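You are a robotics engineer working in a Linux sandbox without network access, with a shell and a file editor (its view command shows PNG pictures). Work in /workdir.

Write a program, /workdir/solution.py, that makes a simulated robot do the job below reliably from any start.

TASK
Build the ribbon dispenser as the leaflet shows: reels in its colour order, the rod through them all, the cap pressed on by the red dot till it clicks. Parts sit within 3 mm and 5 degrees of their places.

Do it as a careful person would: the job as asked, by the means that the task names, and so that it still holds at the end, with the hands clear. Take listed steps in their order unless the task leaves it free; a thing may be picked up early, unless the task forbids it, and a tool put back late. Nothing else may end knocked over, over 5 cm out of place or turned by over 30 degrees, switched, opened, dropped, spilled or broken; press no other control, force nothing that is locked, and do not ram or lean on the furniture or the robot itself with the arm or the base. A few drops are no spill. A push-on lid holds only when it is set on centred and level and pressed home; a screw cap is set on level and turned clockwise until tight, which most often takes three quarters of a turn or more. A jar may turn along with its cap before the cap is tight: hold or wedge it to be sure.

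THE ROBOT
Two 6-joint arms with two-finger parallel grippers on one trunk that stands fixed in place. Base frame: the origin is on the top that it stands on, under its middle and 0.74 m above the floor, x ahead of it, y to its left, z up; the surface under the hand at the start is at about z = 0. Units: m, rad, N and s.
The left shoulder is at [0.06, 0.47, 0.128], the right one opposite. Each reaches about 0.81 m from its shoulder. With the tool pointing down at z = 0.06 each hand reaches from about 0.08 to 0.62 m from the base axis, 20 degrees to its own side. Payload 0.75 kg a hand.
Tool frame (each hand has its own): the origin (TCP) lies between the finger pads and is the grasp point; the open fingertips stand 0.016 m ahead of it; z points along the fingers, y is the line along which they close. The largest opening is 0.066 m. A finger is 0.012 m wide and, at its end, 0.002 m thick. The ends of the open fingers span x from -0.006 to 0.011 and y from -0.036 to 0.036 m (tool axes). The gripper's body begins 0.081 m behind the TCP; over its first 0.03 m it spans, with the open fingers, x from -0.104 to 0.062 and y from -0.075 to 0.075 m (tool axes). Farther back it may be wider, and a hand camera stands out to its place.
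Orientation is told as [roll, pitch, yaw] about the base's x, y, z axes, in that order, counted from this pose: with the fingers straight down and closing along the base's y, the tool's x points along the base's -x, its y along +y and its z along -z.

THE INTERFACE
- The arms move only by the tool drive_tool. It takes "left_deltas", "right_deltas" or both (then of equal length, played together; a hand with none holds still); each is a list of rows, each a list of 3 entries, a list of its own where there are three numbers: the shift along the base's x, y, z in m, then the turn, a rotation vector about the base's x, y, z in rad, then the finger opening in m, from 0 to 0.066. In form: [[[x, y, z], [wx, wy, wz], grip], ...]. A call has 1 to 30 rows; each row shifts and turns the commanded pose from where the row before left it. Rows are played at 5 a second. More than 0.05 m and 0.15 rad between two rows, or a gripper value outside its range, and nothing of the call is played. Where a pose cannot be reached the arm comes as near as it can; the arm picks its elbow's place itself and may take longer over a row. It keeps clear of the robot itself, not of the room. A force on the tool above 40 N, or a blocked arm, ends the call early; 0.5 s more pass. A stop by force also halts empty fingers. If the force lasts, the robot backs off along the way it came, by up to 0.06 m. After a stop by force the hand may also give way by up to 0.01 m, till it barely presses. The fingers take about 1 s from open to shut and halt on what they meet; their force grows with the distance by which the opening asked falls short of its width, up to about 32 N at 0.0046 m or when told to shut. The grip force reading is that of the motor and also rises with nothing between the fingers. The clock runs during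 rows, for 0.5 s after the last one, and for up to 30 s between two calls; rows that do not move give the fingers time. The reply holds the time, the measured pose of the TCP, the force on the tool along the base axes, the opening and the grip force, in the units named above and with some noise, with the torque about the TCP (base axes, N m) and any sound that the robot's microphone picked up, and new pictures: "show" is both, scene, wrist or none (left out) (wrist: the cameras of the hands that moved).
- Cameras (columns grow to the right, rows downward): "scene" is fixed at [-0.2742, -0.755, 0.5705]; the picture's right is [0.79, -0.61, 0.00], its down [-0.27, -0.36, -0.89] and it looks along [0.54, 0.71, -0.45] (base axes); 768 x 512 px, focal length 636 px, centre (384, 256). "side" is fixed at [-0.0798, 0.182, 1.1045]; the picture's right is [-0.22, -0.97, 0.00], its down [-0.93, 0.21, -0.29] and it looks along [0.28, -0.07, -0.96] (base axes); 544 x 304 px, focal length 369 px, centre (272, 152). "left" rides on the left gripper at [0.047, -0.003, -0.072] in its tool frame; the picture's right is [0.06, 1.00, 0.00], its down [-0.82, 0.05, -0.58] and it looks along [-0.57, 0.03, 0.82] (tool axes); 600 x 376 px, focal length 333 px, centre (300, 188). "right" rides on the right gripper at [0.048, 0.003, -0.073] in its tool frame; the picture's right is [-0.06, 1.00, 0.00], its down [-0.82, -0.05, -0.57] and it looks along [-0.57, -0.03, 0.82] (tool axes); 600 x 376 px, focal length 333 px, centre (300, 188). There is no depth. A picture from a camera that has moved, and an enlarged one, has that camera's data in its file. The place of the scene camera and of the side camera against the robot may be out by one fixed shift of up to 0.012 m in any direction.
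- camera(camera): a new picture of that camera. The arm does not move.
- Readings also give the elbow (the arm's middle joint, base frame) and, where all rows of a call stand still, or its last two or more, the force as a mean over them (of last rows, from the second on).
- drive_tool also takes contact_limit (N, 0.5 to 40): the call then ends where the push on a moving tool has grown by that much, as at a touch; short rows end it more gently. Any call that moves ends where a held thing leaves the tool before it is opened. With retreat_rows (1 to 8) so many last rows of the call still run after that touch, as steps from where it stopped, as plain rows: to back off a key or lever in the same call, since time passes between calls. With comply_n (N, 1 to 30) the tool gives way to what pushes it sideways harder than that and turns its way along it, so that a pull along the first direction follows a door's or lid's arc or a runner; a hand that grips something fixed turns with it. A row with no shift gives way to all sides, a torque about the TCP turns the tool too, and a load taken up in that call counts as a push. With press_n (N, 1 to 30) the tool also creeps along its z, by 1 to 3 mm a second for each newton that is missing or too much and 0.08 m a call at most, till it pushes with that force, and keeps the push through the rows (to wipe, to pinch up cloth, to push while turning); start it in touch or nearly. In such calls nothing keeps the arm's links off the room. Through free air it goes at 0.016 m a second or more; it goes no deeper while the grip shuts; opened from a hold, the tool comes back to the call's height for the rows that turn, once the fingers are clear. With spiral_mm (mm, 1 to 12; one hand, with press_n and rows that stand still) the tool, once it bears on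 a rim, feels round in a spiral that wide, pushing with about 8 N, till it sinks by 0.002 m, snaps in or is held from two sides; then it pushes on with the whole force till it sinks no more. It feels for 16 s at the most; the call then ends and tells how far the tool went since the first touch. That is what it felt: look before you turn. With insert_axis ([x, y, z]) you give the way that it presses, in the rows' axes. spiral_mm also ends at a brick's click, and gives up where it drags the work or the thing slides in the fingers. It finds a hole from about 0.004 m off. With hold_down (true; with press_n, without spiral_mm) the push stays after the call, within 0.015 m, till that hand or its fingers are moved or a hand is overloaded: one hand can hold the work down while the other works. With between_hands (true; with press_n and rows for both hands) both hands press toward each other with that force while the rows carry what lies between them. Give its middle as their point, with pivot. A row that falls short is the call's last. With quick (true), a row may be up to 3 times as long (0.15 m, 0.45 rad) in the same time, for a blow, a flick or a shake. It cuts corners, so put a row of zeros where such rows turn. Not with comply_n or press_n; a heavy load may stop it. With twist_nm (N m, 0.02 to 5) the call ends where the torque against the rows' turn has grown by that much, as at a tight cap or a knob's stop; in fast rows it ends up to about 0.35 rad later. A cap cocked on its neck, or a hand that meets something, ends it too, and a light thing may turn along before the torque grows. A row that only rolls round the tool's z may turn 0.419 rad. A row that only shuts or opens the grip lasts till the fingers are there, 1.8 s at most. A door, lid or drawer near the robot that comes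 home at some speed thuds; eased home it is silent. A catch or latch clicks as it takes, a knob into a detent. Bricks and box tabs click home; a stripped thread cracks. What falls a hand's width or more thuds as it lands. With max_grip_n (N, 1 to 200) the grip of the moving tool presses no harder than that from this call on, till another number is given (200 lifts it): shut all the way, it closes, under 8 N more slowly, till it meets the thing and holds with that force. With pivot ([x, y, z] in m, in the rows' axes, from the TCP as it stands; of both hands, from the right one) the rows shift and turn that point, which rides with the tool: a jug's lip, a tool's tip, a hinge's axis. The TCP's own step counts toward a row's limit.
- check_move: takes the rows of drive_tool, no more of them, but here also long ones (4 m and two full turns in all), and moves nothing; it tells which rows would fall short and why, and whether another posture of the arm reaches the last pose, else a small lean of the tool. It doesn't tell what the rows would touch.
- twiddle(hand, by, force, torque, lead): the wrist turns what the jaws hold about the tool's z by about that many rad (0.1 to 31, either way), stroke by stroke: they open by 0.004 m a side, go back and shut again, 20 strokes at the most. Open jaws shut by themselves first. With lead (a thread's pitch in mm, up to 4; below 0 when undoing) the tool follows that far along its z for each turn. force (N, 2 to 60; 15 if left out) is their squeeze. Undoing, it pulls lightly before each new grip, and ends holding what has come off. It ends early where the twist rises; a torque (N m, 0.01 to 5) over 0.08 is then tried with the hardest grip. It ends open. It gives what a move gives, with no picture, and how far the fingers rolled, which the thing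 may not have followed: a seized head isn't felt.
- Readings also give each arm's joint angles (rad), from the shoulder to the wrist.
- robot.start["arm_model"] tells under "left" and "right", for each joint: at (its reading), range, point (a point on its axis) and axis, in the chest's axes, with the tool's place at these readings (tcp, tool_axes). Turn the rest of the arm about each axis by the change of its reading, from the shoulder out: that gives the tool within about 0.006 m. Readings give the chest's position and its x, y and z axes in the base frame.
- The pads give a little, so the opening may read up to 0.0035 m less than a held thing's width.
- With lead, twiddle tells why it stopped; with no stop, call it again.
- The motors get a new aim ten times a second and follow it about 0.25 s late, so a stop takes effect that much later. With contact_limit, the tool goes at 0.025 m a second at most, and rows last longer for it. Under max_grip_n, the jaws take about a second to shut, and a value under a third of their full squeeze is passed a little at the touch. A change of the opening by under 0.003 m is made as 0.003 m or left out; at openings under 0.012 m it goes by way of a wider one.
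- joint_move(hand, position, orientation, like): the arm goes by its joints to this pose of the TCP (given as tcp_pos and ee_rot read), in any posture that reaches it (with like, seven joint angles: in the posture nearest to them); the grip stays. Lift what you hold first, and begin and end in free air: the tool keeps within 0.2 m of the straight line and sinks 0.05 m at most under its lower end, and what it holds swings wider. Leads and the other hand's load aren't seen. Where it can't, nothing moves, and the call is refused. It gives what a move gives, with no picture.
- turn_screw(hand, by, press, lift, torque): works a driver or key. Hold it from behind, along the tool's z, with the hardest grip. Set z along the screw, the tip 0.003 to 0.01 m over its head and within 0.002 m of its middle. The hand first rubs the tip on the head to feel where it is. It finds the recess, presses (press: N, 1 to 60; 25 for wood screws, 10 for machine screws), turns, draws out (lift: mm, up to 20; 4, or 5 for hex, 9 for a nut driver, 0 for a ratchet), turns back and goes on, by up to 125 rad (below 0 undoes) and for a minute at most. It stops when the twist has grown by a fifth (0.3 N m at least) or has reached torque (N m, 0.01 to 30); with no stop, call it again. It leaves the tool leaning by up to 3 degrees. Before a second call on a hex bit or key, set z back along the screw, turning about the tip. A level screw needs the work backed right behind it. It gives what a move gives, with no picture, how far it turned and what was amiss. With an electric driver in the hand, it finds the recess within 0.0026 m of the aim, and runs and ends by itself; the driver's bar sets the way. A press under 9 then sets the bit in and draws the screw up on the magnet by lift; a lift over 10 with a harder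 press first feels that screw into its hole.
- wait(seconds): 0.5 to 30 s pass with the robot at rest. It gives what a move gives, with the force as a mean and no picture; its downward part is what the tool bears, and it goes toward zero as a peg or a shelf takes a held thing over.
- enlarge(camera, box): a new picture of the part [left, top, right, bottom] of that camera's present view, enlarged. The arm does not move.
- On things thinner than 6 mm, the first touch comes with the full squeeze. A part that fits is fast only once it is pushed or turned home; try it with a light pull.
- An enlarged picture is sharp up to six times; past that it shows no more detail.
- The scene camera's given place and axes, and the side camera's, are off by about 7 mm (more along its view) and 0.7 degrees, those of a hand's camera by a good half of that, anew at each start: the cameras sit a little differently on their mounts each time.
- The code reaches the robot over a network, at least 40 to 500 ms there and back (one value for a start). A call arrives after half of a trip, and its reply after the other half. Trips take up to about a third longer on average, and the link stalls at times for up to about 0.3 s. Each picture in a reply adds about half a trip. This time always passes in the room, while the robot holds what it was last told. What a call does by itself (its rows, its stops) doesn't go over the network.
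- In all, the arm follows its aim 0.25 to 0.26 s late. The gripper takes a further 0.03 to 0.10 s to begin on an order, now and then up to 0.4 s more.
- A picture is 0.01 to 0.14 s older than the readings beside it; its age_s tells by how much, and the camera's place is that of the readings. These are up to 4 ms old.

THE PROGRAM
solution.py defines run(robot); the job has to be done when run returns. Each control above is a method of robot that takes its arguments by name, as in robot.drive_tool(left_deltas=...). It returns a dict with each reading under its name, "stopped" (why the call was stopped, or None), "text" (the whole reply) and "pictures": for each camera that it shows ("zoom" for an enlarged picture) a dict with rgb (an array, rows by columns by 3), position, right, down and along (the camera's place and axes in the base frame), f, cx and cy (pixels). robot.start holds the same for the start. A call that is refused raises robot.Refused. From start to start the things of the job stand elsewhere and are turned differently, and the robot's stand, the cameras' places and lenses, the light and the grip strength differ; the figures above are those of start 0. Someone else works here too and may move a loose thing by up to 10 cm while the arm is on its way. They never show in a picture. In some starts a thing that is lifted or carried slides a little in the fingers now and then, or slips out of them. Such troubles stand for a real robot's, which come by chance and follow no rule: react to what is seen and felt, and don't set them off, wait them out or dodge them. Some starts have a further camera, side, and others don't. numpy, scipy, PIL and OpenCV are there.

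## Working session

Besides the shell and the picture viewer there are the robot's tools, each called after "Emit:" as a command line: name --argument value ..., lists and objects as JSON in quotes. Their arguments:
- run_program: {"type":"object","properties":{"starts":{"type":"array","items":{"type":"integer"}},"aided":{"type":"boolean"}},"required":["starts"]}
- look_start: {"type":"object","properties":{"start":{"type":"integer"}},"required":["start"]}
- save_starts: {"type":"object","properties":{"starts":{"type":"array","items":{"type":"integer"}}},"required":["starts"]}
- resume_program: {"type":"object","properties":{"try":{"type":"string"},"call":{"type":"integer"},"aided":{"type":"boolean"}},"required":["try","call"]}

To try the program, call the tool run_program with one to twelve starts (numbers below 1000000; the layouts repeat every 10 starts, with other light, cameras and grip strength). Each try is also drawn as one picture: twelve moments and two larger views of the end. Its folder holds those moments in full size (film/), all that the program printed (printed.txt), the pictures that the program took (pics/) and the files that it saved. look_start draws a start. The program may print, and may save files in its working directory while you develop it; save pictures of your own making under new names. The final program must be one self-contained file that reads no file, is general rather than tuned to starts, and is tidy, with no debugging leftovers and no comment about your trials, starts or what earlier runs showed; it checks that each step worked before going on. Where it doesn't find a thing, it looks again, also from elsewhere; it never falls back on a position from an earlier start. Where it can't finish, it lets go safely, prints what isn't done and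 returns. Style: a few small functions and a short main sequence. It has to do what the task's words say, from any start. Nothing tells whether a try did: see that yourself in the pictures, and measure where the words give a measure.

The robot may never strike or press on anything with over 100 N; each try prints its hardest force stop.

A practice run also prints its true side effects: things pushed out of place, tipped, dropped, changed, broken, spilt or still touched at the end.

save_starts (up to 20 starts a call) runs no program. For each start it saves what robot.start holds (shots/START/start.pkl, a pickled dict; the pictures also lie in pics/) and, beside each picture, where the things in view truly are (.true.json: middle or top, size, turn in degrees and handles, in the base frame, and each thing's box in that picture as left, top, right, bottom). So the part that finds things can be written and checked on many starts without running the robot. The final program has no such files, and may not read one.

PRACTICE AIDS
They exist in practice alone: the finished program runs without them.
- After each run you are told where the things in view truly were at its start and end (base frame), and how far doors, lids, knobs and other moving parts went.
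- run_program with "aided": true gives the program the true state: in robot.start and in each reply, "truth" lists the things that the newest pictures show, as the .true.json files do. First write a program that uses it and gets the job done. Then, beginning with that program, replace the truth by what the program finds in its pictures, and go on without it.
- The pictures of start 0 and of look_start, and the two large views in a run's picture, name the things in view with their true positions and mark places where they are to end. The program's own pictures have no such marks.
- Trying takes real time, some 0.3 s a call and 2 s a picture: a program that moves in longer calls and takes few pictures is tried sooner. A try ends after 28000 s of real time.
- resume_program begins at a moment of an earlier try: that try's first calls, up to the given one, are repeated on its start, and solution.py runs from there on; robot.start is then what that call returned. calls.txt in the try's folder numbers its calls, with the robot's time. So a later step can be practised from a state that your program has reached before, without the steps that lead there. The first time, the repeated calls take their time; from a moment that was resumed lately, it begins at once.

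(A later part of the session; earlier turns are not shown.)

```bash
cd /workdir; cat src/c_fit.py src/d_arm.py
```

```text
# ---------------------------------------------------------------- fitting shapes to pictures

class Body:
    """A shape at a pose. A fit may move it by about its slack (mm and degrees, own axes), and with its carrier."""

    def __init__(self, shape, at, slack=None, carrier=None):
        self.shape, self.pose, self.guess, self.slack, self.carrier = shape, at, at, slack, carrier
        self.match, self.seen, self.doubt = 0.0, 0.0, None


class View:
    """A picture and the pose of its camera (x to the right, y down, z ahead)."""

    def __init__(self, picture, at):
        self.pose, self.rgb = at, picture["rgb"]
        self.image = cv2.GaussianBlur(np.sqrt(self.rgb.astype(np.float32) + 4) * 16, (0, 0), 0.8)
        self.f, self.centre = picture["f"], np.array([picture["cx"], picture["cy"]]) - 0.5
        self.size = np.array(self.rgb.shape[1::-1])

    def project(self, points):
        local = carry(inv(self.pose), points)
        return self.f * local[..., :2] / np.maximum(local[..., 2:], 1e-3) + self.centre

    def inside(self, pixels, margin=0):
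        return np.all((pixels >= margin) & (pixels <= self.size - 1 - margin), axis=-1)

    def sample(self, pixels, image=None):
        pixels = pixels.astype(np.float32)
        image = self.image if image is None else image
        return cv2.remap(image, pixels[..., 0], pixels[..., 1], cv2.INTER_LINEAR, borderMode=cv2.BORDER_REPLICATE)


def visible_edges(view, body, bodies):
    """The body's edge points that the view shows: their own coordinates, pixel normals and pixel lengths."""
    dots = body.shape.dots
    to_eye = unit(carry(inv(body.pose), view.pose[:3, 3]) - dots[:, :3])
    front, other = (dots[:, 6:9] * to_eye).sum(1), (dots[:, 9:12] * to_eye).sum(1)
    dots = dots[np.where(dots[:, 12] > 0, front * other < 0, np.maximum(front, other) > 0.03)]
    dots = dots[view.inside(view.project(carry(body.pose, dots[:, :3])), 3)]
    dots = dots[~hidden(view.pose[:3, 3], carry(body.pose, dots[:, :3]), bodies)]
    pixels = view.project(carry(body.pose, dots[:, :3]))
    along = view.project(carry(body.pose, dots[:, :3] + dots[:, 3:6] * dots[:, 13:])) - pixels
    return dots[:, :3], unit(along[:, ::-1] * [1, -1]), np.linalg.norm(along, axis=1)


def edge_candidates(view, pixels, normals, reach):
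    """The four strongest colour steps along each normal, as offsets in pixels and strengths."""
    steps = np.arange(-reach - 1, reach + 1.01, 0.5)
    line = pixels[:, None] + steps[None, :, None] * normals[:, None]
    side = normals[:, None, ::-1] * [1, -1]
    colours = sum(view.sample(line + k * side) for k in (-1.5, 0, 1.5)) / 3
    slope = np.linalg.norm(colours[:, 2:] - colours[:, :-2], axis=2)
    before, here, after = slope[:, :-2], slope[:, 1:-1], slope[:, 2:]
    strength = np.where((here >= before) & (here > after), here, 0)
    offset = steps[2:-2] + 0.25 * (before - after) / np.minimum(before - 2 * here + after, -1e-6)
    best = np.argsort(-strength, axis=1)[:, :4]
    return np.take_along_axis(offset, best, 1), np.take_along_axis(strength, best, 1)


class Trace:
    """The edge points of one body in one view, with the places where the picture may show them."""

    def __init__(self, view, body, bodies, reach):
        self.view, self.body = view, body
        self.points, self.normals, length = visible_edges(view, body, bodies)
        self.share = np.minimum(length / 4, 1)
        if len(self.points):
            self.pixels = view.project(carry(body.pose, self.points))
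            self.offsets, strength = edge_candidates(view, self.pixels, self.normals, reach)
            self.trust = np.clip(strength - 1.5, 0, None) ** 2 / (strength ** 2 + 25)

    def misses(self, spread):
        """How far the likeliest colour step lies from each edge point, and how much it counts."""
        moved = ((self.view.project(carry(self.body.pose, self.points)) - self.pixels) * self.normals).sum(1)
        misses = self.offsets - moved[:, None]
        weights = self.trust * np.exp(-0.5 * (misses / spread) ** 2)
        rows, best = np.arange(len(misses)), weights.argmax(1)
        return misses[rows, best], weights[rows, best]

    def slopes(self, mover):
        """The pixels by which the edge points move along their normals as that body moves."""
        if mover not in (self.body, self.body.carrier):
            return np.zeros((len(self.points), 6))
        world = carry(self.body.pose, self.points)
        local = carry(inv(self.view.pose), world)
        pull = np.c_[self.normals, -(self.normals * local[:, :2]).sum(1) / local[:, 2]] * self.view.f / local[:, 2:]
        pull = pull @ self.view.pose[:3, :3].T @ mover.pose[:3, :3]
        return np.c_[pull, np.cross(carry(inv(mover.pose), world), pull)]


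def fit(views, bodies, covers, reaches=(10, 5, 3)):
    """Move the bodies until their edges lie on those in the pictures."""
    stiffness = np.concatenate([body.slack * RADIANS for body in bodies]) ** -2.0
    for reach in reaches:
        traces = [Trace(view, body, [*bodies, *covers], reach) for view in views for body in bodies]
        traces = [trace for trace in traces if len(trace.points)]
        for spread in reach * np.array([0.6, 0.5, 0.4, 0.3, 0.25, 0.25]):
            normal = np.diag(stiffness)
            right = -stiffness * np.concatenate([twist(inv(body.guess) @ body.pose) for body in bodies])
            for trace in traces:
                misses, weights = trace.misses(spread)
                slopes = np.hstack([trace.slopes(body) for body in bodies])
                weighted = slopes.T * weights * trace.share / spread ** 2
                normal, right = normal + weighted @ slopes, right + weighted @ misses
            for body, step in zip(bodies, np.linalg.solve(normal, right).reshape(-1, 6)):
                motion = body.pose @ untwist(step) @ inv(body.pose)
                body.pose = motion @ body.pose
                for load in (other for other in bodies if other.carrier is body):
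                    load.pose, load.guess = motion @ load.pose, motion @ load.guess
    for body, doubt in zip(bodies, np.sqrt(np.diag(np.linalg.inv(normal))).reshape(-1, 6)):
        own = [trace for trace in traces if trace.body is body]
        body.doubt, body.seen = doubt, sum(trace.share.sum() for trace in own)
        body.match = sum(trace.share @ np.minimum(3 * trace.misses(1.0)[1], 1) for trace in own) / max(body.seen, 1)


def fitted(views, shape, guess, covers, slack, reaches=(10, 5, 3)):
    body = Body(shape, guess, slack)
    fit(views, [body], covers, reaches)
    return body


def merit(body):
    return body.match * body.seen ** 0.25


def best_fit(views, shape, guesses, covers, slack, good=0.9):
    """Fit from the first guess and, unless that fits well, from the others: one of those must do clearly better."""
    body = fitted(views, shape, guesses[0], covers, slack)
    if body.match > good:
        return body
    rival = max((fitted(views, shape, guess, covers, slack) for guess in guesses[1:]), key=merit)
    return rival if merit(rival) > 1.05 * merit(body) and rival.match > body.match else body


# ---------------------------------------------------------------- the arms

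OPEN = 66.0
JOINTS = [0, 1, 3, 4, 5, 6]
DEAD_BAND = np.array([3, 17, 7.5, 1.3, 3.2, 1.5]) / 1000
CAMERA_MOUNT = {"left": untwist(np.array([47.6, -3.0, -73.3, -0.490, -0.461, 1.459])),
                "right": untwist(np.array([47.5, 2.9, -74.0, -0.469, -0.498, 1.574]))}


class Trouble(Exception):
    """A step did not work."""


class Arm:
    """One arm. Its poses are true ones: the readings with the errors of the joints and the tool taken out."""

    def __init__(self, robot, side):
        self.robot, self.side = robot, side
        model, chest = robot.start["arm_model"][side], 1000 * np.array(robot.start["chest position"])
        self.pivots, self.axes = 1000 * np.array(model["point"])[JOINTS] + chest, unit(np.array(model["axis"])[JOINTS])
        self.zero, self.limits = np.array(model["at"])[JOINTS], np.array(model["range"])[JOINTS]
        self.home = pose(1000 * np.array(model["tcp"]) + chest,
                         Rotation.from_matrix(np.transpose(model["tool_axes"])).as_matrix())
        self.errors, self.band, self.grip, self.eye = np.zeros(12), DEAD_BAND.copy(), OPEN, CAMERA_MOUNT[side]
        self.read(robot.start)
        self.aim = self.joints

    def chain(self, joints):
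        """The tool's pose at these joint angles, and how it moves with each of them."""
        frame, pivots, axes = np.eye(4), [], []
        for pivot, axis, angle in zip(self.pivots, self.axes, joints - self.zero):
            pivots.append(carry(frame, pivot))
            axes.append(frame[:3, :3] @ axis)
            frame = frame @ pose(pivot, spin(angle * axis)) @ pose(-pivot)
        tool = frame @ self.home
        return tool, np.vstack([np.cross(axes, tool[:3, 3] - pivots).T, np.transpose(axes)])

    def solve(self, goal, joints):
        for _ in range(20):
            tool, slopes = self.chain(joints)
            step = np.linalg.solve(slopes, way(tool, goal))
            joints = joints + step / max(1, np.abs(step).max() / 0.3)
            if np.abs(step).max() < 1e-4:
                return joints
        raise Trouble(f"the {self.side} arm does not reach far enough")

    def read(self, reply):
        axes = Rotation.from_euler("xyz", reply[f"{self.side}_ee_rot"]).as_matrix() @ np.diag([-1, 1, -1])
        told = pose(1000 * np.array(reply[f"{self.side}_tcp_pos"]), axes)
        self.joints = self.solve(told, np.array(reply[f"{self.side}_joint angles"])[JOINTS])
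        self.opening, self.reply = 1000 * reply[f"{self.side}_opening"], reply

    @property
    def at(self):
        return self.chain(self.joints + self.errors[:6])[0] @ untwist(self.errors[6:])

    def path(self, goals, pace=25):
        """The joint readings, row by row, along straight lines through these poses."""
        start, path = self.at, [self.joints]
        for goal in goals:
            step = way(start, goal)
            count = int(max(np.linalg.norm(step[:3]), 250 * np.linalg.norm(step[3:])) / pace) + 1
            for share in np.arange(1, count + 1) / count:
                tool = moved(start, share * step) @ inv(untwist(self.errors[6:]))
                path.append(self.solve(tool, path[-1] + self.errors[:6]) - self.errors[:6])
            start = goal
        if np.any(path[1:] < self.limits[:, 0] + 0.02) or np.any(path[1:] > self.limits[:, 1] - 0.02):
            raise Trouble(f"a joint of the {self.side} arm is at its end")

    def rows(self, aims, whole=False):
        tools, rows = [self.chain(aim)[0] for aim in (self.aim, *aims)], []
        for start, end in zip(tools, tools[1:]):
            step = way(start, end) * [0.001, 0.001, 0.001, 1, 1, 1]
            count = 1 if whole else int(max(np.linalg.norm(step[:3]) / 0.049, np.linalg.norm(step[3:]) / 0.149)) + 1
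            rows += [[(step[:3] / count).tolist(), (step[3:] / count).tolist(), self.grip / 1000]] * count
        return rows

    def reaches(self, *goals):
        try:
            rows = self.rows([self.path(goals[:count + 1])[-1] for count in range(len(goals))], whole=True)
        except Trouble:
            return False
        return "would fall short" not in self.robot.check_move(**{f"{self.side}_deltas": rows})["text"]

    def move(self, *goals, pace=25, free=True):
        """Go through the poses. Each joint's aim leads by its dead band; in free air, sag and band are learnt."""
        path = self.path(goals, pace)
        steps = np.diff(path, axis=0)
        senses = np.sign(steps) * (np.abs(steps) > 0.0005)
        aims = list(path[1:] + senses * self.band)
        play({self: [path[0] + senses[0] * self.band, *aims, aims[-1], aims[-1], path[-1]]})
        if free:
            miss = np.clip((path[-1] - self.joints) * np.abs(senses[-1]), -0.025, 0.025)
            far = np.abs(path[-1] - path[0]).max() > 0.1
            self.aim = self.aim - (0.8 if far else 0.5) * miss
            self.band = np.clip(self.band + 0.1 * senses[-1] * miss * (not far), 0.6 * DEAD_BAND, 1.6 * DEAD_BAND)

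    def settle(self, *goals, within=1.2, pace=25):
        """Go through the poses and end close to the last one."""
        self.move(*goals, pace=pace)
        for _ in range(7):
            distance, angle = gap(self.at, goals[-1])
            if max(distance, 2 * angle) < within:
                break
            self.move(goals[-1])

    def fingers(self, opening):
        self.grip = opening
        play({self: [self.aim] * 3})

    def look(self):
        return View(self.robot.camera(camera=self.side)["pictures"][self.side], self.at @ self.eye)


def play(plans):
    """Move the arms together through their joint aims, and give the robot's reply."""
    rows = {arm: arm.rows(aims) for arm, aims in plans.items()}
    for first in range(0, max(map(len, rows.values())), 30):
        reply = next(iter(plans)).robot.drive_tool(**{f"{arm.side}_deltas": rows[arm][first:first + 30] for arm in plans})
        cut_short = reply["stopped"] or "out of reach" in reply["text"]
        for arm, aims in plans.items():
            arm.read(reply)
            arm.aim = arm.joints if cut_short else aims[-1]
        if cut_short:
            raise Trouble(f"a move was cut short: {reply['stopped'] or 'out of reach'}")
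    return reply
```

```bash
cd /workdir; cat src/e_see.py src/f_bench.py
```

```text
# ---------------------------------------------------------------- finding things by colour and outline

HUES = {"red": (-2, 10, 0.35), "dark": (19, 10.5, 0.13), "pale": (34.5, 6.5, 0.18),
        "yellow": (48, 8, 0.35), "green": (128, 25, 0.2), "blue": (223, 15, 0.3)}
TABLE = np.mgrid[-90:430:5, -520:520:5, :1].reshape(3, -1).T


def colour_mask(view, colour):
    """Where the picture has this colour, with the pale table top taken as white."""
    image = cv2.GaussianBlur(view.rgb.astype(np.float32), (0, 0), 1) + 1
    low, high = image.min(axis=2), image.max(axis=2)
    white = np.median(image[(low > 0.6 * high) & (low >= 0.75 * np.percentile(low, 97))], axis=0)
    hue, saturation, value = cv2.split(cv2.cvtColor(image / white, cv2.COLOR_RGB2HSV))
    middle, width, least = HUES[colour]
    return (np.abs((hue - middle + 180) % 360 - 180) < width) & (saturation > least) & (value > 0.08)


def silhouette(view, bodies):
    mask = np.zeros(view.rgb.shape[:2], np.uint8)
    for body in bodies:
        for corners in body.shape.corners:
            pixels = view.project(carry(body.pose, corners))
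            if np.abs(pixels).max() < 1e5:
                cv2.fillConvexPoly(mask, cv2.convexHull(pixels.round().astype(np.int32)), 1)
    return mask > 0


def colour_evidence(view, colour, covers):
    """+1 where the picture has the colour, -1 where it has not, 0 behind the covers and on its rim."""
    evidence = np.where(colour_mask(view, colour), 1, -1) * ~silhouette(view, covers)
    evidence[[0, -1]] = evidence[:, [0, -1]] = 0
    return evidence.astype(np.float32)


def probes(shape):
    """Points just inside a shape, and points on a wider outline round it."""
    dots = shape.dots[np.linspace(0, len(shape.dots) - 1, 90).astype(int)]
    inner = dots[:, :3] - 2.5 * unit(dots[:, 6:9] + dots[:, 9:12])
    low, high = dots[:, :3].min(axis=0), dots[:, :3].max(axis=0)
    return inner, (dots[:, :3] + 12 * (2 * dots[:, :3] - low - high) / (high - low) * [1, 1, 0.3])[::2]


def colour_guesses(view, shape, evidence, lie):
    """The poses, lying so on the table, at which the shape covers a patch of the colour best: some for each patch."""
    inner, outer = (carry(lie, points) for points in probes(shape))
    patches = cv2.connectedComponents((cv2.dilate(evidence, np.ones((7, 7))) > 0).astype(np.uint8))[1]
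    places = TABLE[view.inside(view.project(TABLE + inner.mean(axis=0) * Z))]
    labels = patches[tuple(view.project(places + inner.mean(axis=0) * Z).astype(int).T[::-1])]
    places, labels = places[labels > 0], labels[labels > 0]
    turns = [turn(Z, yaw) @ shift(*-inner.mean(axis=0)[:2]) for yaw in range(0, 360, 10)] if len(places) else []
    scores = np.array([sum(weight * view.sample(view.project(places[:, None] + carry(turned, points)), evidence).mean(axis=1)
                           for weight, points in ((1, inner), (-0.5, outer))) for turned in turns])
    guesses = []
    for label in sorted(set(labels), key=lambda label: -scores[:, labels == label].max())[:4]:
        own, ranked = [], np.where(labels == label, scores, 0)
        for i, j in zip(*np.unravel_index(np.argsort(-ranked, axis=None)[:300], ranked.shape)):
            guess = pose(places[j]) @ turns[i] @ lie
            if ranked[i, j] > 0.4 and len(own) < 8 and all(np.any(np.greater(gap(guess, g), (16, 15))) for g in own):
                own.append(guess)
        guesses += own
    return guesses


def search(view, shape, colour, lie, covers, slack=(10, 10, 1, 1, 1, 8)):
    """The best fit of the shape to a patch of its colour, or None."""
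    fits = [fitted([view], shape, guess, covers, slack, (16, 10, 5, 3))
            for guess in colour_guesses(view, shape, colour_evidence(view, colour, covers), lie)]
    steps = (-12, -6, 0, 6, 12)
    return max((best_fit([view], shape, around(body.pose, steps, steps), covers, slack, good=0.95)
                for body in sorted(fits, key=merit)[-2:]), key=merit, default=None)


# ---------------------------------------------------------------- what is where

REEL_ORDER = ("red", "yellow", "green", "blue")
AXIS = shift(0, 10, 48.5)
ARM_DOUBT = np.r_[[0.03] * 6, 1, 1, 1, 0.01, 0.01, 0.01]


def tool_pose(place, yaw=0.0, lean=0.0):
    """Fingers down, leaning away from the camera; at yaw 0 the camera looks along x."""
    return pose(place) @ turn(Z, yaw + 180) @ turn(X, 180) @ turn(Y, -lean)


class Part:
    """A part of the kit. It lies loose at a pose, is in a hand, or is on the base at a pose in the base's frame."""

    def __init__(self, name, shape, colour, height, seat, play):
        self.name, self.shape, self.colour, self.height, self.seat, self.play = name, shape, colour, height, seat, play
        self.pose = self.on_base = self.in_hand = self.hand = None


class Bench:
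    def __init__(self, robot):
        self.left, self.right = Arm(robot, "left"), Arm(robot, "right")
        self.cheeks = [Part("cheek", CHEEK, "pale", 49, AXIS @ shift(x), (0.5, 0.3, 0.5, 0.5, 1, 0.5)) for x in (-80, 80)]
        self.reels = [Part(f"{colour} reel", REEL, colour, 38, AXIS @ shift(x), (2, 0.5, 0.5, 1, 1.5, 1.5))
                      for colour, x in zip(REEL_ORDER, (-60, -20, 20, 60))]
        self.rod = Part("rod", ROD, "dark", 24, AXIS @ shift(-86), (3, 1.5, 2, 1, 1.5, 1))
        self.cap = Part("cap", CAP, "red", 20, AXIS @ shift(99), (3, 1, 1, 1, 2, 2))
        self.bar = Part("guide bar", BAR, "dark", 24, shift(0, -39, 27), (0.7, 0.7, 3, 2, 2, 0.5))
        self.parts = [*self.cheeks, *self.reels, self.rod, self.cap, self.bar]
        self.base = self.level = None
        self.doubt = np.diag(np.r_[ARM_DOUBT, ARM_DOUBT, 100, 100, 1] ** 2)

    def where(self, part):
        if part.hand:
            return part.hand.at @ part.in_hand
        return part.pose if part.on_base is None else self.base @ part.on_base

    def covers(self, arm, but=()):
        """Everything known that may hide something from this arm's camera."""
        bodies = [Body(part.shape, self.where(part)) for part in self.parts
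                  if part not in but and self.where(part) is not None]
        bodies += [Body(BASE, self.base)] if self.base is not None and BASE not in but else []
        return [Body(finger_cover(arm.opening), arm.at), *bodies]

    def learn(self, arm, seen):
        """The base lies flat and stays put: what a sight of it says against that is an error of the arm."""
        if self.level is None:
            self.level = shift(*seen.pose[:2, 3]) @ turn(Z, heading(seen.pose))
        tool, slopes = arm.at, np.zeros((6, 27))
        own = np.hstack([arm.chain(arm.joints + arm.errors[:6])[1], np.kron(np.eye(2), tool[:3, :3])])
        own[:3] += np.cross(own[3:].T, seen.pose[:3, 3] - tool[:3, 3]).T
        slopes[:, np.arange(12) + 12 * (arm is self.right)], slopes[[0, 1, 5], [24, 25, 26]] = -own, 1
        to_base = np.kron(np.eye(2), self.level[:3, :3].T)
        slopes, miss = to_base @ slopes, to_base @ way(self.level, seen.pose)
        noise = np.diag((2 * seen.doubt) ** 2 + (RADIANS * [0.4, 0.4, 0.4, 0.15, 0.15, 0.15]) ** 2)
        pushed = miss @ np.linalg.solve(slopes @ self.doubt @ slopes.T + noise, miss) > 25
        self.doubt[24:, 24:] += np.diag([100, 100, 1] if pushed else [0.3, 0.3, 0.002]) ** 2
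        gain = self.doubt @ slopes.T @ np.linalg.inv(slopes @ self.doubt @ slopes.T + noise)
        step, self.doubt = gain @ miss, self.doubt - gain @ slopes @ self.doubt
        self.left.errors, self.right.errors = self.left.errors + step[:12], self.right.errors + step[12:24]
        self.level = moved(self.level, np.r_[step[24:26], 0, 0, 0, step[26]])
        self.base = arm.at @ inv(tool) @ seen.pose

    def watch(self, arm, slack=2.0):
        """Take a picture, and fit the base, the parts on it and the part in this hand to it."""
        view = arm.look()
        base = Body(BASE, self.base, slack * np.array([1, 1, 1, 0.3, 0.3, 0.5]))
        bodies = {part: Body(part.shape, self.where(part), part.play, base) for part in self.parts
                  if part.on_base is not None and not part.hand}
        for part in (part for part in self.parts if part.hand is arm):
            if part is self.rod and part.in_hand[0, 3] > 0:
                bodies[part] = Body(part.shape, self.where(part), (0.3, 0.5, 0.1, 1, 0.1, 0.5))
            else:
                bodies[part] = fit_in_hand(view, part.shape, self.where(part), arm.at, self.covers(arm, but=[part]))
        covers = self.covers(arm, but=[BASE, *bodies])
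        fit(view, [base, *bodies.values()], covers)
        note("watch", view, [base, *bodies.values()], covers)
        for part, body in bodies.items():
            part.sight = body
            if body.match > 0.6 and body.seen > 20:
                if part.hand:
                    part.in_hand = inv(arm.at) @ body.pose
                else:
                    part.on_base = inv(base.pose) @ body.pose
        if base.match > 0.6:
            self.learn(arm, base)
        return base, bodies
```

```bash
cd /workdir; cat src/g_job.py; cat dev/z_debug.py; cat dev/build.sh; cat dev/common.py; cat dev/show.py
```

```text
# ---------------------------------------------------------------- looking for things

MIDDLE, OUTER, INNER, NEAR = (180, 260, -10), (240, 380, -22), (240, 250, -22), (70, 270, -22)
LOOKOUTS = [MIDDLE, INNER, NEAR, OUTER, (290, 200, -12), (110, 160, -15)]


def lookout(arm, x, y, lean):
    """A pose high on the arm's own side, from which its camera looks down and toward the other side."""
    side = 1 if arm.side == "left" else -1
    return tool_pose((x, side * y, 290), -90 * side, lean)


def park(arm):
    travel(arm, lookout(arm, 250, 440, 0))


def travel(arm, goal, height=135):
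    """Go up, across and down to the goal."""
    start = arm.at
    over = [pose(Z * max(0, height - end[2, 3])) @ end for end in (start, goal)]
    arm.move(*over)
    arm.settle(goal, within=2.5)


def mount_camera(arm, view):
    """Find where the camera sits on the hand, from the open fingers in its picture."""
    shape, slack = finger_shape(arm.opening), (4, 4, 5, 0.4, 0.4, 0.4)
    fingers = max((fitted(view, shape, arm.at, (), slack, start=view.pose @ shift(*place) @ inv(view.pose) @ arm.at)
                   for place in itertools.product((-6, -2, 2, 6), (-6, -2, 2, 6), (-5, 5))), key=merit)
    note("mount", view, [fingers], ())
    if fingers.match > 0.85:
        arm.eye = inv(fingers.pose) @ view.pose
        view.pose = arm.at @ arm.eye
    return fingers.match > 0.85


def find_base(bench, arm):
    mounted = False
    for place in LOOKOUTS:
        travel(arm, lookout(arm, *place))
        view = arm.look()
        mounted = mounted or mount_camera(arm, view)
        covers = bench.covers(arm, but=[BASE])
        base = search(view, BASE, "pale", pose(), covers, (10, 10, 8, 4, 4, 8))
        note("base", view, [base] if base else [], covers)
        if mounted and base and base.match > 0.85 and base.seen > 200:
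            bench.learn(arm, base)
            for x, lean in ((170, 5), (110, 25)):
                travel(arm, bench.base @ hold_pose(arm, (x if arm is bench.right else -x, 10, 150), lean))
                bench.watch(arm, slack=5)
            return
    raise Trouble("the base is not found")


def hold_pose(arm, place, lean):
    """The tool on a part: the fingers close across the rod's line, and the camera is on the arm's own side."""
    return tool_pose(place, 180 if arm.side == "right" else 0, lean)


def upright(found):
    """A part that is the same both ways round, turned so that its x points to the robot's right."""
    return found @ turn(Z, 180) if found[1, 0] > 0 else found


def recognise(bench, arm, view, part):
    covers = bench.covers(arm, but=[part])
    if part in (bench.rod, bench.bar):
        shape, place = (ROD_REST, shift(-85.5, 0, 24)) if part is bench.rod else (BOARD, shift(65, 0, 24))
        rest = search(view, shape, "dark", pose(), covers)
        note("rest", view, [rest] if rest else [], covers)
        if not rest or rest.match < 0.8:
            return None
        body = max((fitted(view, part.shape, rest.pose @ turn(Z, yaw) @ place, covers, (3, 2, 1, 1, 1, 2))
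                    for yaw in ((0, 180) if part is bench.rod else (0,))), key=merit)
    else:
        body = search(view, part.shape, part.colour, shift(z=part.height), covers)
    note(part.name, view, [body] if body else [], covers)
    if body and body.match > 0.7 and body.seen > 25:
        return body.pose if part is bench.rod else upright(body.pose)
    return None


def find(bench, arm, parts, first):
    for place in sorted(LOOKOUTS, key=lambda place: place != first):
        travel(arm, lookout(arm, *place))
        view = arm.look()
        for part in parts:
            part.pose = recognise(bench, arm, view, part) if part.pose is None else part.pose
        if all(part.pose is not None for part in parts):
            return
    raise Trouble(f"the {next(part.name for part in parts if part.pose is None)} is not found")


# ---------------------------------------------------------------- handling

def choose_hold(bench, arm, part, place, leans):
    for lean in leans:
        hold = hold_pose(arm, place, lean)
        pick, put = part.pose @ hold, bench.base @ part.seat @ hold
        if arm.reaches(pick @ shift(z=-60), shift(z=-8) @ pick @ shift(x=8), shift(z=60) @ put, put @ shift(x=-15)):
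            say("lean", lean)
            return hold
    raise Trouble(f"the {part.name} is out of reach")


def pick(bench, arm, part, place, leans, width):
    arm.grip = OPEN
    hold = choose_hold(bench, arm, part, place, leans)
    for _ in range(4):
        before = part.pose
        travel(arm, part.pose @ hold @ shift(z=-60))
        view, covers = arm.look(), bench.covers(arm, but=[part])
        body = polished(view, fitted(view, part.shape, part.pose, covers, (5, 5, 3, 1, 1, 4), (16, 10, 5, 3)), covers)
        note("pick " + part.name, view, [body], covers)
        if body.match < 0.6:
            part.pose = None
            find(bench, arm, [part], OUTER)
            hold = choose_hold(bench, arm, part, place, leans)
            continue
        part.pose = body.pose
        if np.all(np.less(gap(before, part.pose), (8, 5))):
            break
    arm.grip = min(OPEN, width + 20)
    arm.settle(part.pose @ hold @ shift(z=-40), within=1.5)
    arm.settle(part.pose @ hold, pace=12)
    arm.fingers(0)
    say("grip", arm.opening, arm.reply[arm.side + "_gripper_force"], tw(inv(part.pose @ hold) @ arm.at))
    if not width - 7 < arm.opening < width + 3:
        raise Trouble(f"the {part.name} is not in the fingers")
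    part.hand, part.in_hand = arm, inv(hold)
    arm.move(shift(z=25) @ arm.at, pace=8, free=False)


def aim_for(bench, part, offset):
    return bench.base @ pose(offset) @ part.seat @ inv(part.in_hand)


def off_seat(bench, part):
    return twist(inv(bench.base @ part.seat) @ bench.where(part)) / RADIANS


def line_up(bench, part, offset, within):
    """Bring the held part to this offset from its seat, and correct by what the camera sees."""
    for _ in range(3):
        part.hand.settle(aim_for(bench, part, offset), within=within, pace=12)
        bench.watch(part.hand)
        miss = off_seat(bench, part) - np.r_[offset, 0, 0, 0]
        say("line up", part.name, np.array(offset), miss, "in hand", tw(part.in_hand))
        if np.abs(miss).max() < 1.3 * within:
            return


def enter(bench, part, outward, mouth, depth, within):
    """Start the held part into its hole, whose mouth it meets this far out from its seat."""
    for _ in range(8):
        line_up(bench, part, (mouth + 2.5) * outward, within)
        part.hand.move(aim_for(bench, part, (mouth - depth) * outward), pace=3, free=False)
        say("enter", part.name, off_seat(bench, part), part.hand.reply[part.hand.side + "_force"])
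        bench.watch(part.hand)
        say("entered", part.name, off_seat(bench, part), "in hand", tw(part.in_hand))
        if off_seat(bench, part)[:3] @ outward < mouth - 2.5:
            return
        part.hand.move(pose(bench.base[:3, :3] @ outward * 4) @ part.hand.at, free=False)
    raise Trouble(f"the {part.name} does not go in")


def let_go(bench, part, opening=OPEN, back=60):
    arm = part.hand
    part.on_base, part.hand = inv(bench.base) @ bench.where(part), None
    arm.fingers(opening)
    arm.move(arm.at @ shift(z=-back), pace=15, free=False)
    arm.grip = OPEN
    arm.move(arm.at @ shift(z=-10))
    bench.watch(arm)
    say("placed", part.name, off_seat(bench, part))


# ---------------------------------------------------------------- the steps of the leaflet

def fit_cheek(bench, cheek):
    arm, outward = bench.right, np.sign(cheek.seat[0, 3])
    pick(bench, arm, cheek, (0, 0, -3), (20, 25, 30, 15, 35, 10, 0), 56)
    travel(arm, aim_for(bench, cheek, (2 * outward, 0, 35)))
    bench.watch(arm)
    line_up(bench, cheek, (outward, 0, 22), 2)
    enter(bench, cheek, Z, 10, 7, 0.7)
    for _ in range(4):
        arm.move(aim_for(bench, cheek, (0, 0, -1.5)), pace=3, free=False)
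        say("home", off_seat(bench, cheek), arm.reply["right_force"])
        if off_seat(bench, cheek)[2] < 0.8:
            break
    let_go(bench, cheek)


def set_reel(bench, reel):
    arm, inward = bench.left, -6 * np.sign(reel.seat[0, 3]) * (abs(reel.seat[0, 3]) > 40)
    pick(bench, arm, reel, (0, 0, 3), (20, 25, 15, 30, 10, 35, 0), 55)
    travel(arm, aim_for(bench, reel, (inward, 0, 70)))
    bench.watch(arm)
    line_up(bench, reel, (inward, 0, 14), 2)
    arm.settle(aim_for(bench, reel, (0, 0, 10)))
    arm.settle(aim_for(bench, reel, (0, 0, 1.5)), pace=5)
    arm.move(aim_for(bench, reel, (0, 0, -1)), free=False)
    say("down", off_seat(bench, reel))
    let_go(bench, reel)


def slide(bench, part, end):
    start = off_seat(bench, part)[0]
    for x in np.linspace(start, end, int(abs(end - start) / 15) + 2)[1:]:
        part.hand.move(aim_for(bench, part, x * X), pace=6)
        say("slide", x, off_seat(bench, part), part.hand.reply[part.hand.side + "_force"])
    bench.watch(part.hand)
    say("slid", off_seat(bench, part), "in hand", tw(part.in_hand))


def thread_rod(bench):
    arm, rod = bench.left, bench.rod
    find(bench, arm, [rod], NEAR)
    pick(bench, arm, rod, (55, 0, 3), (15, 20, 10, 5, 0), 8)
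    travel(arm, aim_for(bench, rod, (-205, 0, 0)), height=100)
    bench.watch(arm)
    enter(bench, rod, -X, 187, 8, 1)
    slide(bench, rod, -130)
    slide(bench, rod, -72)
    let_go(bench, rod, 30)
    rod.on_base = rod.seat @ shift(off_seat(bench, rod)[0])
    hold = hold_pose(arm, (-15, 0, 0), 20)
    travel(arm, bench.where(rod) @ hold @ shift(z=-50), height=100)
    bench.watch(arm)
    say("rod", off_seat(bench, rod))
    arm.grip = 40
    arm.settle(bench.where(rod) @ hold, pace=12)
    bench.watch(arm)
    say("rod", off_seat(bench, rod))
    arm.fingers(0)
    rod.hand, rod.in_hand = arm, inv(arm.at) @ bench.where(rod)
    bench.watch(arm)
    say("rod", off_seat(bench, rod))
    slide(bench, rod, -33)
    enter(bench, rod, -X, 27, 8, 1)
    slide(bench, rod, -0.5)


def squeeze(bench, holds, stride):
    """Both hands bear toward each other by one more stride, and keep to the line of their holds."""
    plans = {}
    for (arm, hold), sense in zip(holds.items(), (1, -1)):
        axis, stray = np.r_[sense * bench.base[:3, 0], 0, 0, 0], way(arm.at, hold)
        step = stride * axis + 0.6 * (stray - (stray @ axis) * axis)
        plans[arm] = [arm.aim + np.linalg.solve(arm.chain(arm.joints)[1], step)] * 2
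    return play(plans)


def press_cap(bench):
    arm, cap = bench.right, bench.cap
    find(bench, arm, [cap], NEAR)
    pick(bench, arm, cap, (4, 0, 10), (20, 15, 10, 5, 0, -5), 22)
    travel(arm, aim_for(bench, cap, (30, 0, 0)), height=110)
    bench.watch(arm)
    line_up(bench, cap, (17, 0, 0), 0.8)
    slide(bench, cap, 9)
    holds = {hand: hand.at for hand in (bench.left, bench.right)}
    for step in range(20):
        reply = squeeze(bench, holds, 1.5)
        say("press", off_seat(bench, bench.rod), off_seat(bench, cap), np.array(reply["left_force"]) @ bench.base[:3, :3], np.array(reply["right_force"]) @ bench.base[:3, :3])
        if "click" in reply["text"] or max(np.linalg.norm(reply["left_force"]), np.linalg.norm(reply["right_force"])) > 34:
            say(reply["text"])
            break
    play({hand: [hand.aim + share * (hand.joints - hand.aim) for share in (0.3, 0.6, 1, 1)] for hand in holds})
    bench.watch(arm)
    say("pressed", off_seat(bench, bench.rod), off_seat(bench, cap))
    let_go(bench, cap, 40)
    let_go(bench, bench.rod, 40)


def lay_bar(bench):
    arm, bar = bench.right, bench.bar
    find(bench, arm, [bar], OUTER)
    pick(bench, arm, bar, (0, 0, 12.5), (5, 0, 10, -5), 18)
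    travel(arm, aim_for(bench, bar, (0, -4, 45)))
    bench.watch(arm)
    enter(bench, bar, Z, 14, 7, 0.8)
    let_go(bench, bar, 21)


def run(robot):
    bench = Bench(robot)
    try:
        park(bench.right)
        find_base(bench, bench.left)
        park(bench.left)
        find_base(bench, bench.right)
        find(bench, bench.right, bench.cheeks, OUTER)
        first, second = sorted((cheek.pose for cheek in bench.cheeks), key=lambda at: at[1, 3])
        bench.cheeks[0].pose, bench.cheeks[1].pose = first, second
        for cheek in bench.cheeks:
            fit_cheek(bench, cheek)
        park(bench.right)
        find(bench, bench.left, bench.reels, OUTER)
        for reel in bench.reels[::-1]:
            set_reel(bench, reel)
        thread_rod(bench)
        press_cap(bench)
        park(bench.left)
        lay_bar(bench)
        park(bench.right)
    except Trouble as trouble:
        print("Not done:", trouble)


import pickle as _pickle, time as _time
np.set_printoptions(precision=2, suppress=True, linewidth=200)
_S = dict(n=0, calls=0, t=0, moves=[])
_LOG = open('log.txt', 'w')
def tw(T): return twist(T) / RADIANS
def say(*a): print(f"[c{_S['calls']} t{_S['t']:.0f}]", *[round(float(x), 2) if isinstance(x, float) else x for x in a], flush=True, file=_LOG)
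def _name(shape):
    return next((k for k, v in globals().items() if v is shape and k.isupper()), None)
def _pack(b, bodies):
    d = dict(b.__dict__); d['shape'] = _name(b.shape) or b.shape; d['carrier'] = bodies.index(b.carrier) if b.carrier in bodies else None
    if not isinstance(d['shape'], str): d['shape'] = dict(b.shape.__dict__)
    return d
def note(label, view, bodies, covers):
    _S['n'] += 1; bodies = list(bodies)
    say(f"#{_S['n']}", label, [f"{_name(b.shape)} {b.match:.2f}/{b.seen:.0f}" + (f" {tw(inv(b.guess) @ b.pose).round(1)}" if i == 0 or b.carrier is None else "") for i, b in enumerate(bodies)])
    _pickle.dump(dict(label=label, jpg=cv2.imencode('.png', view.rgb)[1], f=view.f, centre=view.centre, pose=view.pose, bodies=[_pack(b, bodies) for b in bodies], covers=[_pack(b, []) for b in covers], truth=_S.get('truth')), open(f"n{_S['n']:03d}.pkl", 'wb'))
class _Spy:
    def __init__(self, robot): self._r = robot; self.start = robot.start; self.Refused = robot.Refused
    def __getattr__(self, name):
        f = getattr(self._r, name)
        def call(**kw):
            r = f(**kw); _S['calls'] += 1; _S['t'] = r.get('time_s', _S['t'])
            if r.get('truth'): _S['truth'] = r['truth']
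            extra = {k: v for k, v in r.items() if not k.startswith(('left_', 'right_', 'chest', 'left joints', 'right joints')) and k not in ('text', 'pictures', 'truth', 'time_s') and v}
            if extra and name != 'check_move': say('  <<', name, extra)
            return r
        return call
_move = Arm.move
def _logged(self, *goals, **kw):
    q0, band = self.joints, self.band
    _move(self, *goals, **kw)
    _S['moves'].append(dict(side=self.side, call=_S['calls'], q0=q0, q=self.joints, goal=goals[-1], at=self.at, band=band, kw=kw, aim=self.aim, err=self.errors, force=self.reply[self.side + '_force']))
Arm.move = _logged
_run = run
def run(robot):
    try: _run(_Spy(robot))
    finally: _pickle.dump(_S['moves'], open('moves.pkl', 'wb'))
_watch = Bench.watch
def _watched(self, arm, *a, **k):
    r = _watch(self, arm, *a, **k)
    for p in self.parts:
        if p.hand and _S.get('truth'):
            w = self.where(p) @ shift(80.5 if p is self.rod else 0, 0, -6.5 if p.shape is CHEEK else 0)
            T = _S['truth']; T = T['things'] if isinstance(T, dict) else T
            t = min(T, key=lambda t: np.linalg.norm(1e3 * np.array(t['centre']) - w[:3, 3]))
            say('   truth', t['name'], 'est-true', w[:3, 3] - 1e3 * np.array(t['centre']), 'yaw', t['yaw'], 'tilt', t['tilt'], 'est pitch', np.degrees(np.arcsin(w[2, 0])))
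    return r
Bench.watch = _watched
#!/bin/bash
cd /workdir; cat src/[a-y]_*.py > solution.py
if [ "$1" != final ]; then cat dev/z_debug.py >> solution.py; fi
python3 -c "import ast;ast.parse(open('solution.py').read())" && wc -l solution.py
import sys,pickle,glob,os
sys.path.insert(0,'/workdir/dev')
from mont import mont
for _f in sorted(glob.glob('/workdir/src/[a-y]_*.py')): exec(compile(open(_f).read(),_f,'exec'),globals())
np.set_printoptions(precision=2,suppress=True,linewidth=190)
def load(f): return pickle.load(open(f,'rb'))
def note(*a): pass
say=print
def campose(p):
    R=np.c_[p['right'],p['down'],p['along']]; u,_,v=np.linalg.svd(R); return pose(np.array(p['position'])*1e3,u@v)
def tw(T): return twist(T)/RADIANS
def overlay(view,bodies,covers=(),scale=1,label=''):
    im=cv2.resize(np.ascontiguousarray(view.rgb[...,::-1]),None,fx=scale,fy=scale,interpolation=cv2.INTER_CUBIC)
    for b in bodies:
        t=Trace(view,b,[*bodies,*covers],3)
        if not len(t.points): continue
        m,w=t.misses(1.0)
        for p,ww in zip(t.pixels,w):
            q=((p+0.5)*scale-0.5)*16
            cv2.circle(im,(int(q[0]),int(q[1])),8,(0,255,0) if ww>0.15 else (255,0,255),-1,cv2.LINE_AA,4)
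    cv2.putText(im,label,(3,14),0,0.5,(0,255,255),1)
    return im
def unpack(d):
    b=Body(None,None); b.__dict__.update(d)
    if isinstance(d['shape'],str): b.name=d['shape']; b.shape=globals()[d['shape']]
    else: b.name='?'; b.shape=Shape(); b.shape.__dict__.update(d['shape'])
    return b
def rundir(r): return r if os.path.isdir(r) else sorted(glob.glob(f'/workdir/runs/{r}*'))[-1]
def getnote(run,n):
    d=load(f'{rundir(run)}/n{int(n):03d}.pkl')
    v=View(dict(rgb=cv2.imdecode(d['jpg'],1),f=d['f'],cx=d['centre'][0]+.5,cy=d['centre'][1]+.5),d['pose'])
    B=[unpack(b) for b in d['bodies']]
    for b in B: b.carrier=None if b.carrier is None else B[b.carrier]
    return v,B,[unpack(b) for b in d['covers']],d
"""show.py run cols scale n n n-n ...   (suffix r: raw picture)"""
from common import *
run,cols,scale=sys.argv[1],int(sys.argv[2]),float(sys.argv[3]); ims=[]
for a in sys.argv[4:]:
    r=run
    if ':' in a: r,a=a.split(':')
    raw=a.endswith('r'); a=a.rstrip('r'); lo,hi=(a.split('-')*2)[:2]
    for n in range(int(lo),int(hi)+1):
        if not os.path.exists(f'{rundir(r)}/n{n:03d}.pkl'): continue
        v,B,C,d=getnote(r,n); ims.append(overlay(v,[] if raw else B,C,max(scale,1),f"{r if r!=run else ''} {n} {d['label']} "+' '.join(f'{b.match:.2f}' for b in B)))
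mont(ims,cols,'/workdir/dev/m1.png',min(scale,1))
```

View /workdir/start0/pics/000_scene.png

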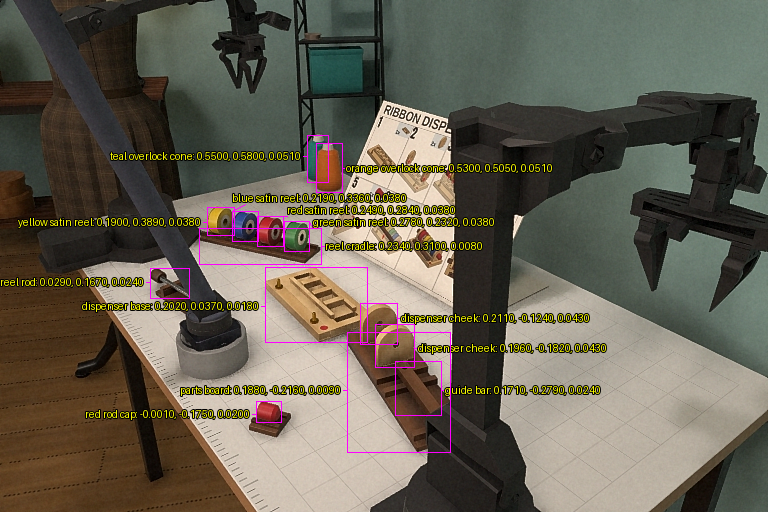

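```bash
cd /workdir; ls runs | tail -30; cat dev/t_lay.py; cd dev; python3 t_lay.py 2>&1 | head -60; nproc
```

```text
005_start2
005_start5
005_start8
006_start4
007_start4
007_start8
008_start4
008_start8
009_start4
010_start4
011_start4
012_start4
013_start0
013_start1
013_start4
013_start8
014_start20
014_start21
014_start22
014_start23
014_start24
014_start25
014_start26
014_start27
014_start28
014_start29
015_start20
015_start26
016_start26
017_start36
from common import *
import json
for s in range(10):
    T={}
    for f in glob.glob(f'/workdir/shots/{s}/pics/*.true.json')+glob.glob(f'/workdir/shots/{s+10}/pics/*.true.json'):
        for t in json.load(open(f))['things']: T.setdefault(t['name'],t)
    b=T['dispenser base']; B=shift(*(np.array(b['centre'][:2])*1e3))@turn(Z,b['yaw'])
    r=T['reel rod']; c=T['red rod cap']; rr=T.get('rod rest',{}); cr=T.get('cap rest',{})
    sh=np.array([60,470]); shr=np.array([60,-470])
    ry=rr.get('yaw'); 
    R=shift(*(np.array(r['centre'][:2])*1e3))@turn(Z,r['yaw']-90)
    knob=carry(R,[-93,0,0])[:2]; start=carry(B,[-290,10,0])[:2]
    print(s,'base',b['centre'][:2],b['yaw'],'rod',r['centre'][:2],r['yaw'],ry,'knob',knob.round(),round(np.linalg.norm(knob-sh)),'start',start.round(),round(np.linalg.norm(start-sh)),'cap',c['centre'][:2],c['yaw'],cr.get('yaw'), 'blue',round(np.linalg.norm(carry(B,[60,10,0])[:2]-sh)),'farcheek',round(np.linalg.norm(carry(B,[-80,10,0])[:2]-shr)), r.get('handles'))
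0 base [0.202, 0.037] -94.0 rod [0.029, 0.167] 10.0 -80.0 knob [ 13. 259.] 217 start [232. 326.] 225 cap [-0.001, -0.175] 123.0 None blue 515 farcheek 607 None
1 base [0.183, -0.087] -89.0 rod [0.022, 0.214] 8.0 -82.0 knob [  9. 306.] 172 start [188. 203.] 296 cap [0.024, -0.224] 115.0 -65.0 blue 631 farcheek 481 None
2 base [0.149, -0.046] -107.0 rod [0.11, 0.257] -25.0 -115.0 knob [149. 341.] 157 start [243. 228.] 303 cap [-0.008, -0.265] 120.0 None blue 582 farcheek 512 None
3 base [0.176, -0.06] -63.0 rod [0.003, 0.222] -32.0 None knob [ 52. 301.] 169 start [ 53. 203.] 267 cap [0.1, -0.238] 82.0 -98.0 blue 599 farcheek 494 None
4 base [0.173, -0.049] -73.0 rod [0.028, 0.206] 24.0 -66.0 knob [-10. 291.] 192 start [ 98. 231.] 242 cap [0.075, -0.286] 73.0 -107.0 blue 590 farcheek 510 None
5 base [0.202, -0.045] -58.0 rod [0.024, 0.224] -23.0 -113.0 knob [ 60. 310.] 160 start [ 57. 206.] 264 cap [0.015, -0.286] 94.0 None blue 589 farcheek 510 None
6 base [0.181, 0.062] -87.0 rod [0.01, 0.242] 7.0 -83.0 knob [ -1. 334.] 149 start [176. 352.] 165 cap [0.098, -0.172] 127.0 None blue 486 farcheek 625 None
7 base [0.204, -0.039] -83.0 rod [0.085, 0.223] -1.0 -91.0 knob [ 87. 316.] 156 start [179. 250.] 250 cap [0.144, -0.329] 101.0 None blue 590 farcheek 532 None
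8 base [0.143, 0.023] -75.0 rod [0.008, 0.249] -28.0 None knob [ 52. 331.] 139 start [ 78. 306.] 165 cap [0.035, -0.22] 71.0 None blue 514 farcheek 577 None
9 base [0.206, 0.063] -101.0 rod [0.058, 0.201] 23.0 -67.0 knob [ 22. 287.] 187 start [271. 346.] 245 cap [0.062, -0.232] 58.0 None blue 490 farcheek 633 None
2
```

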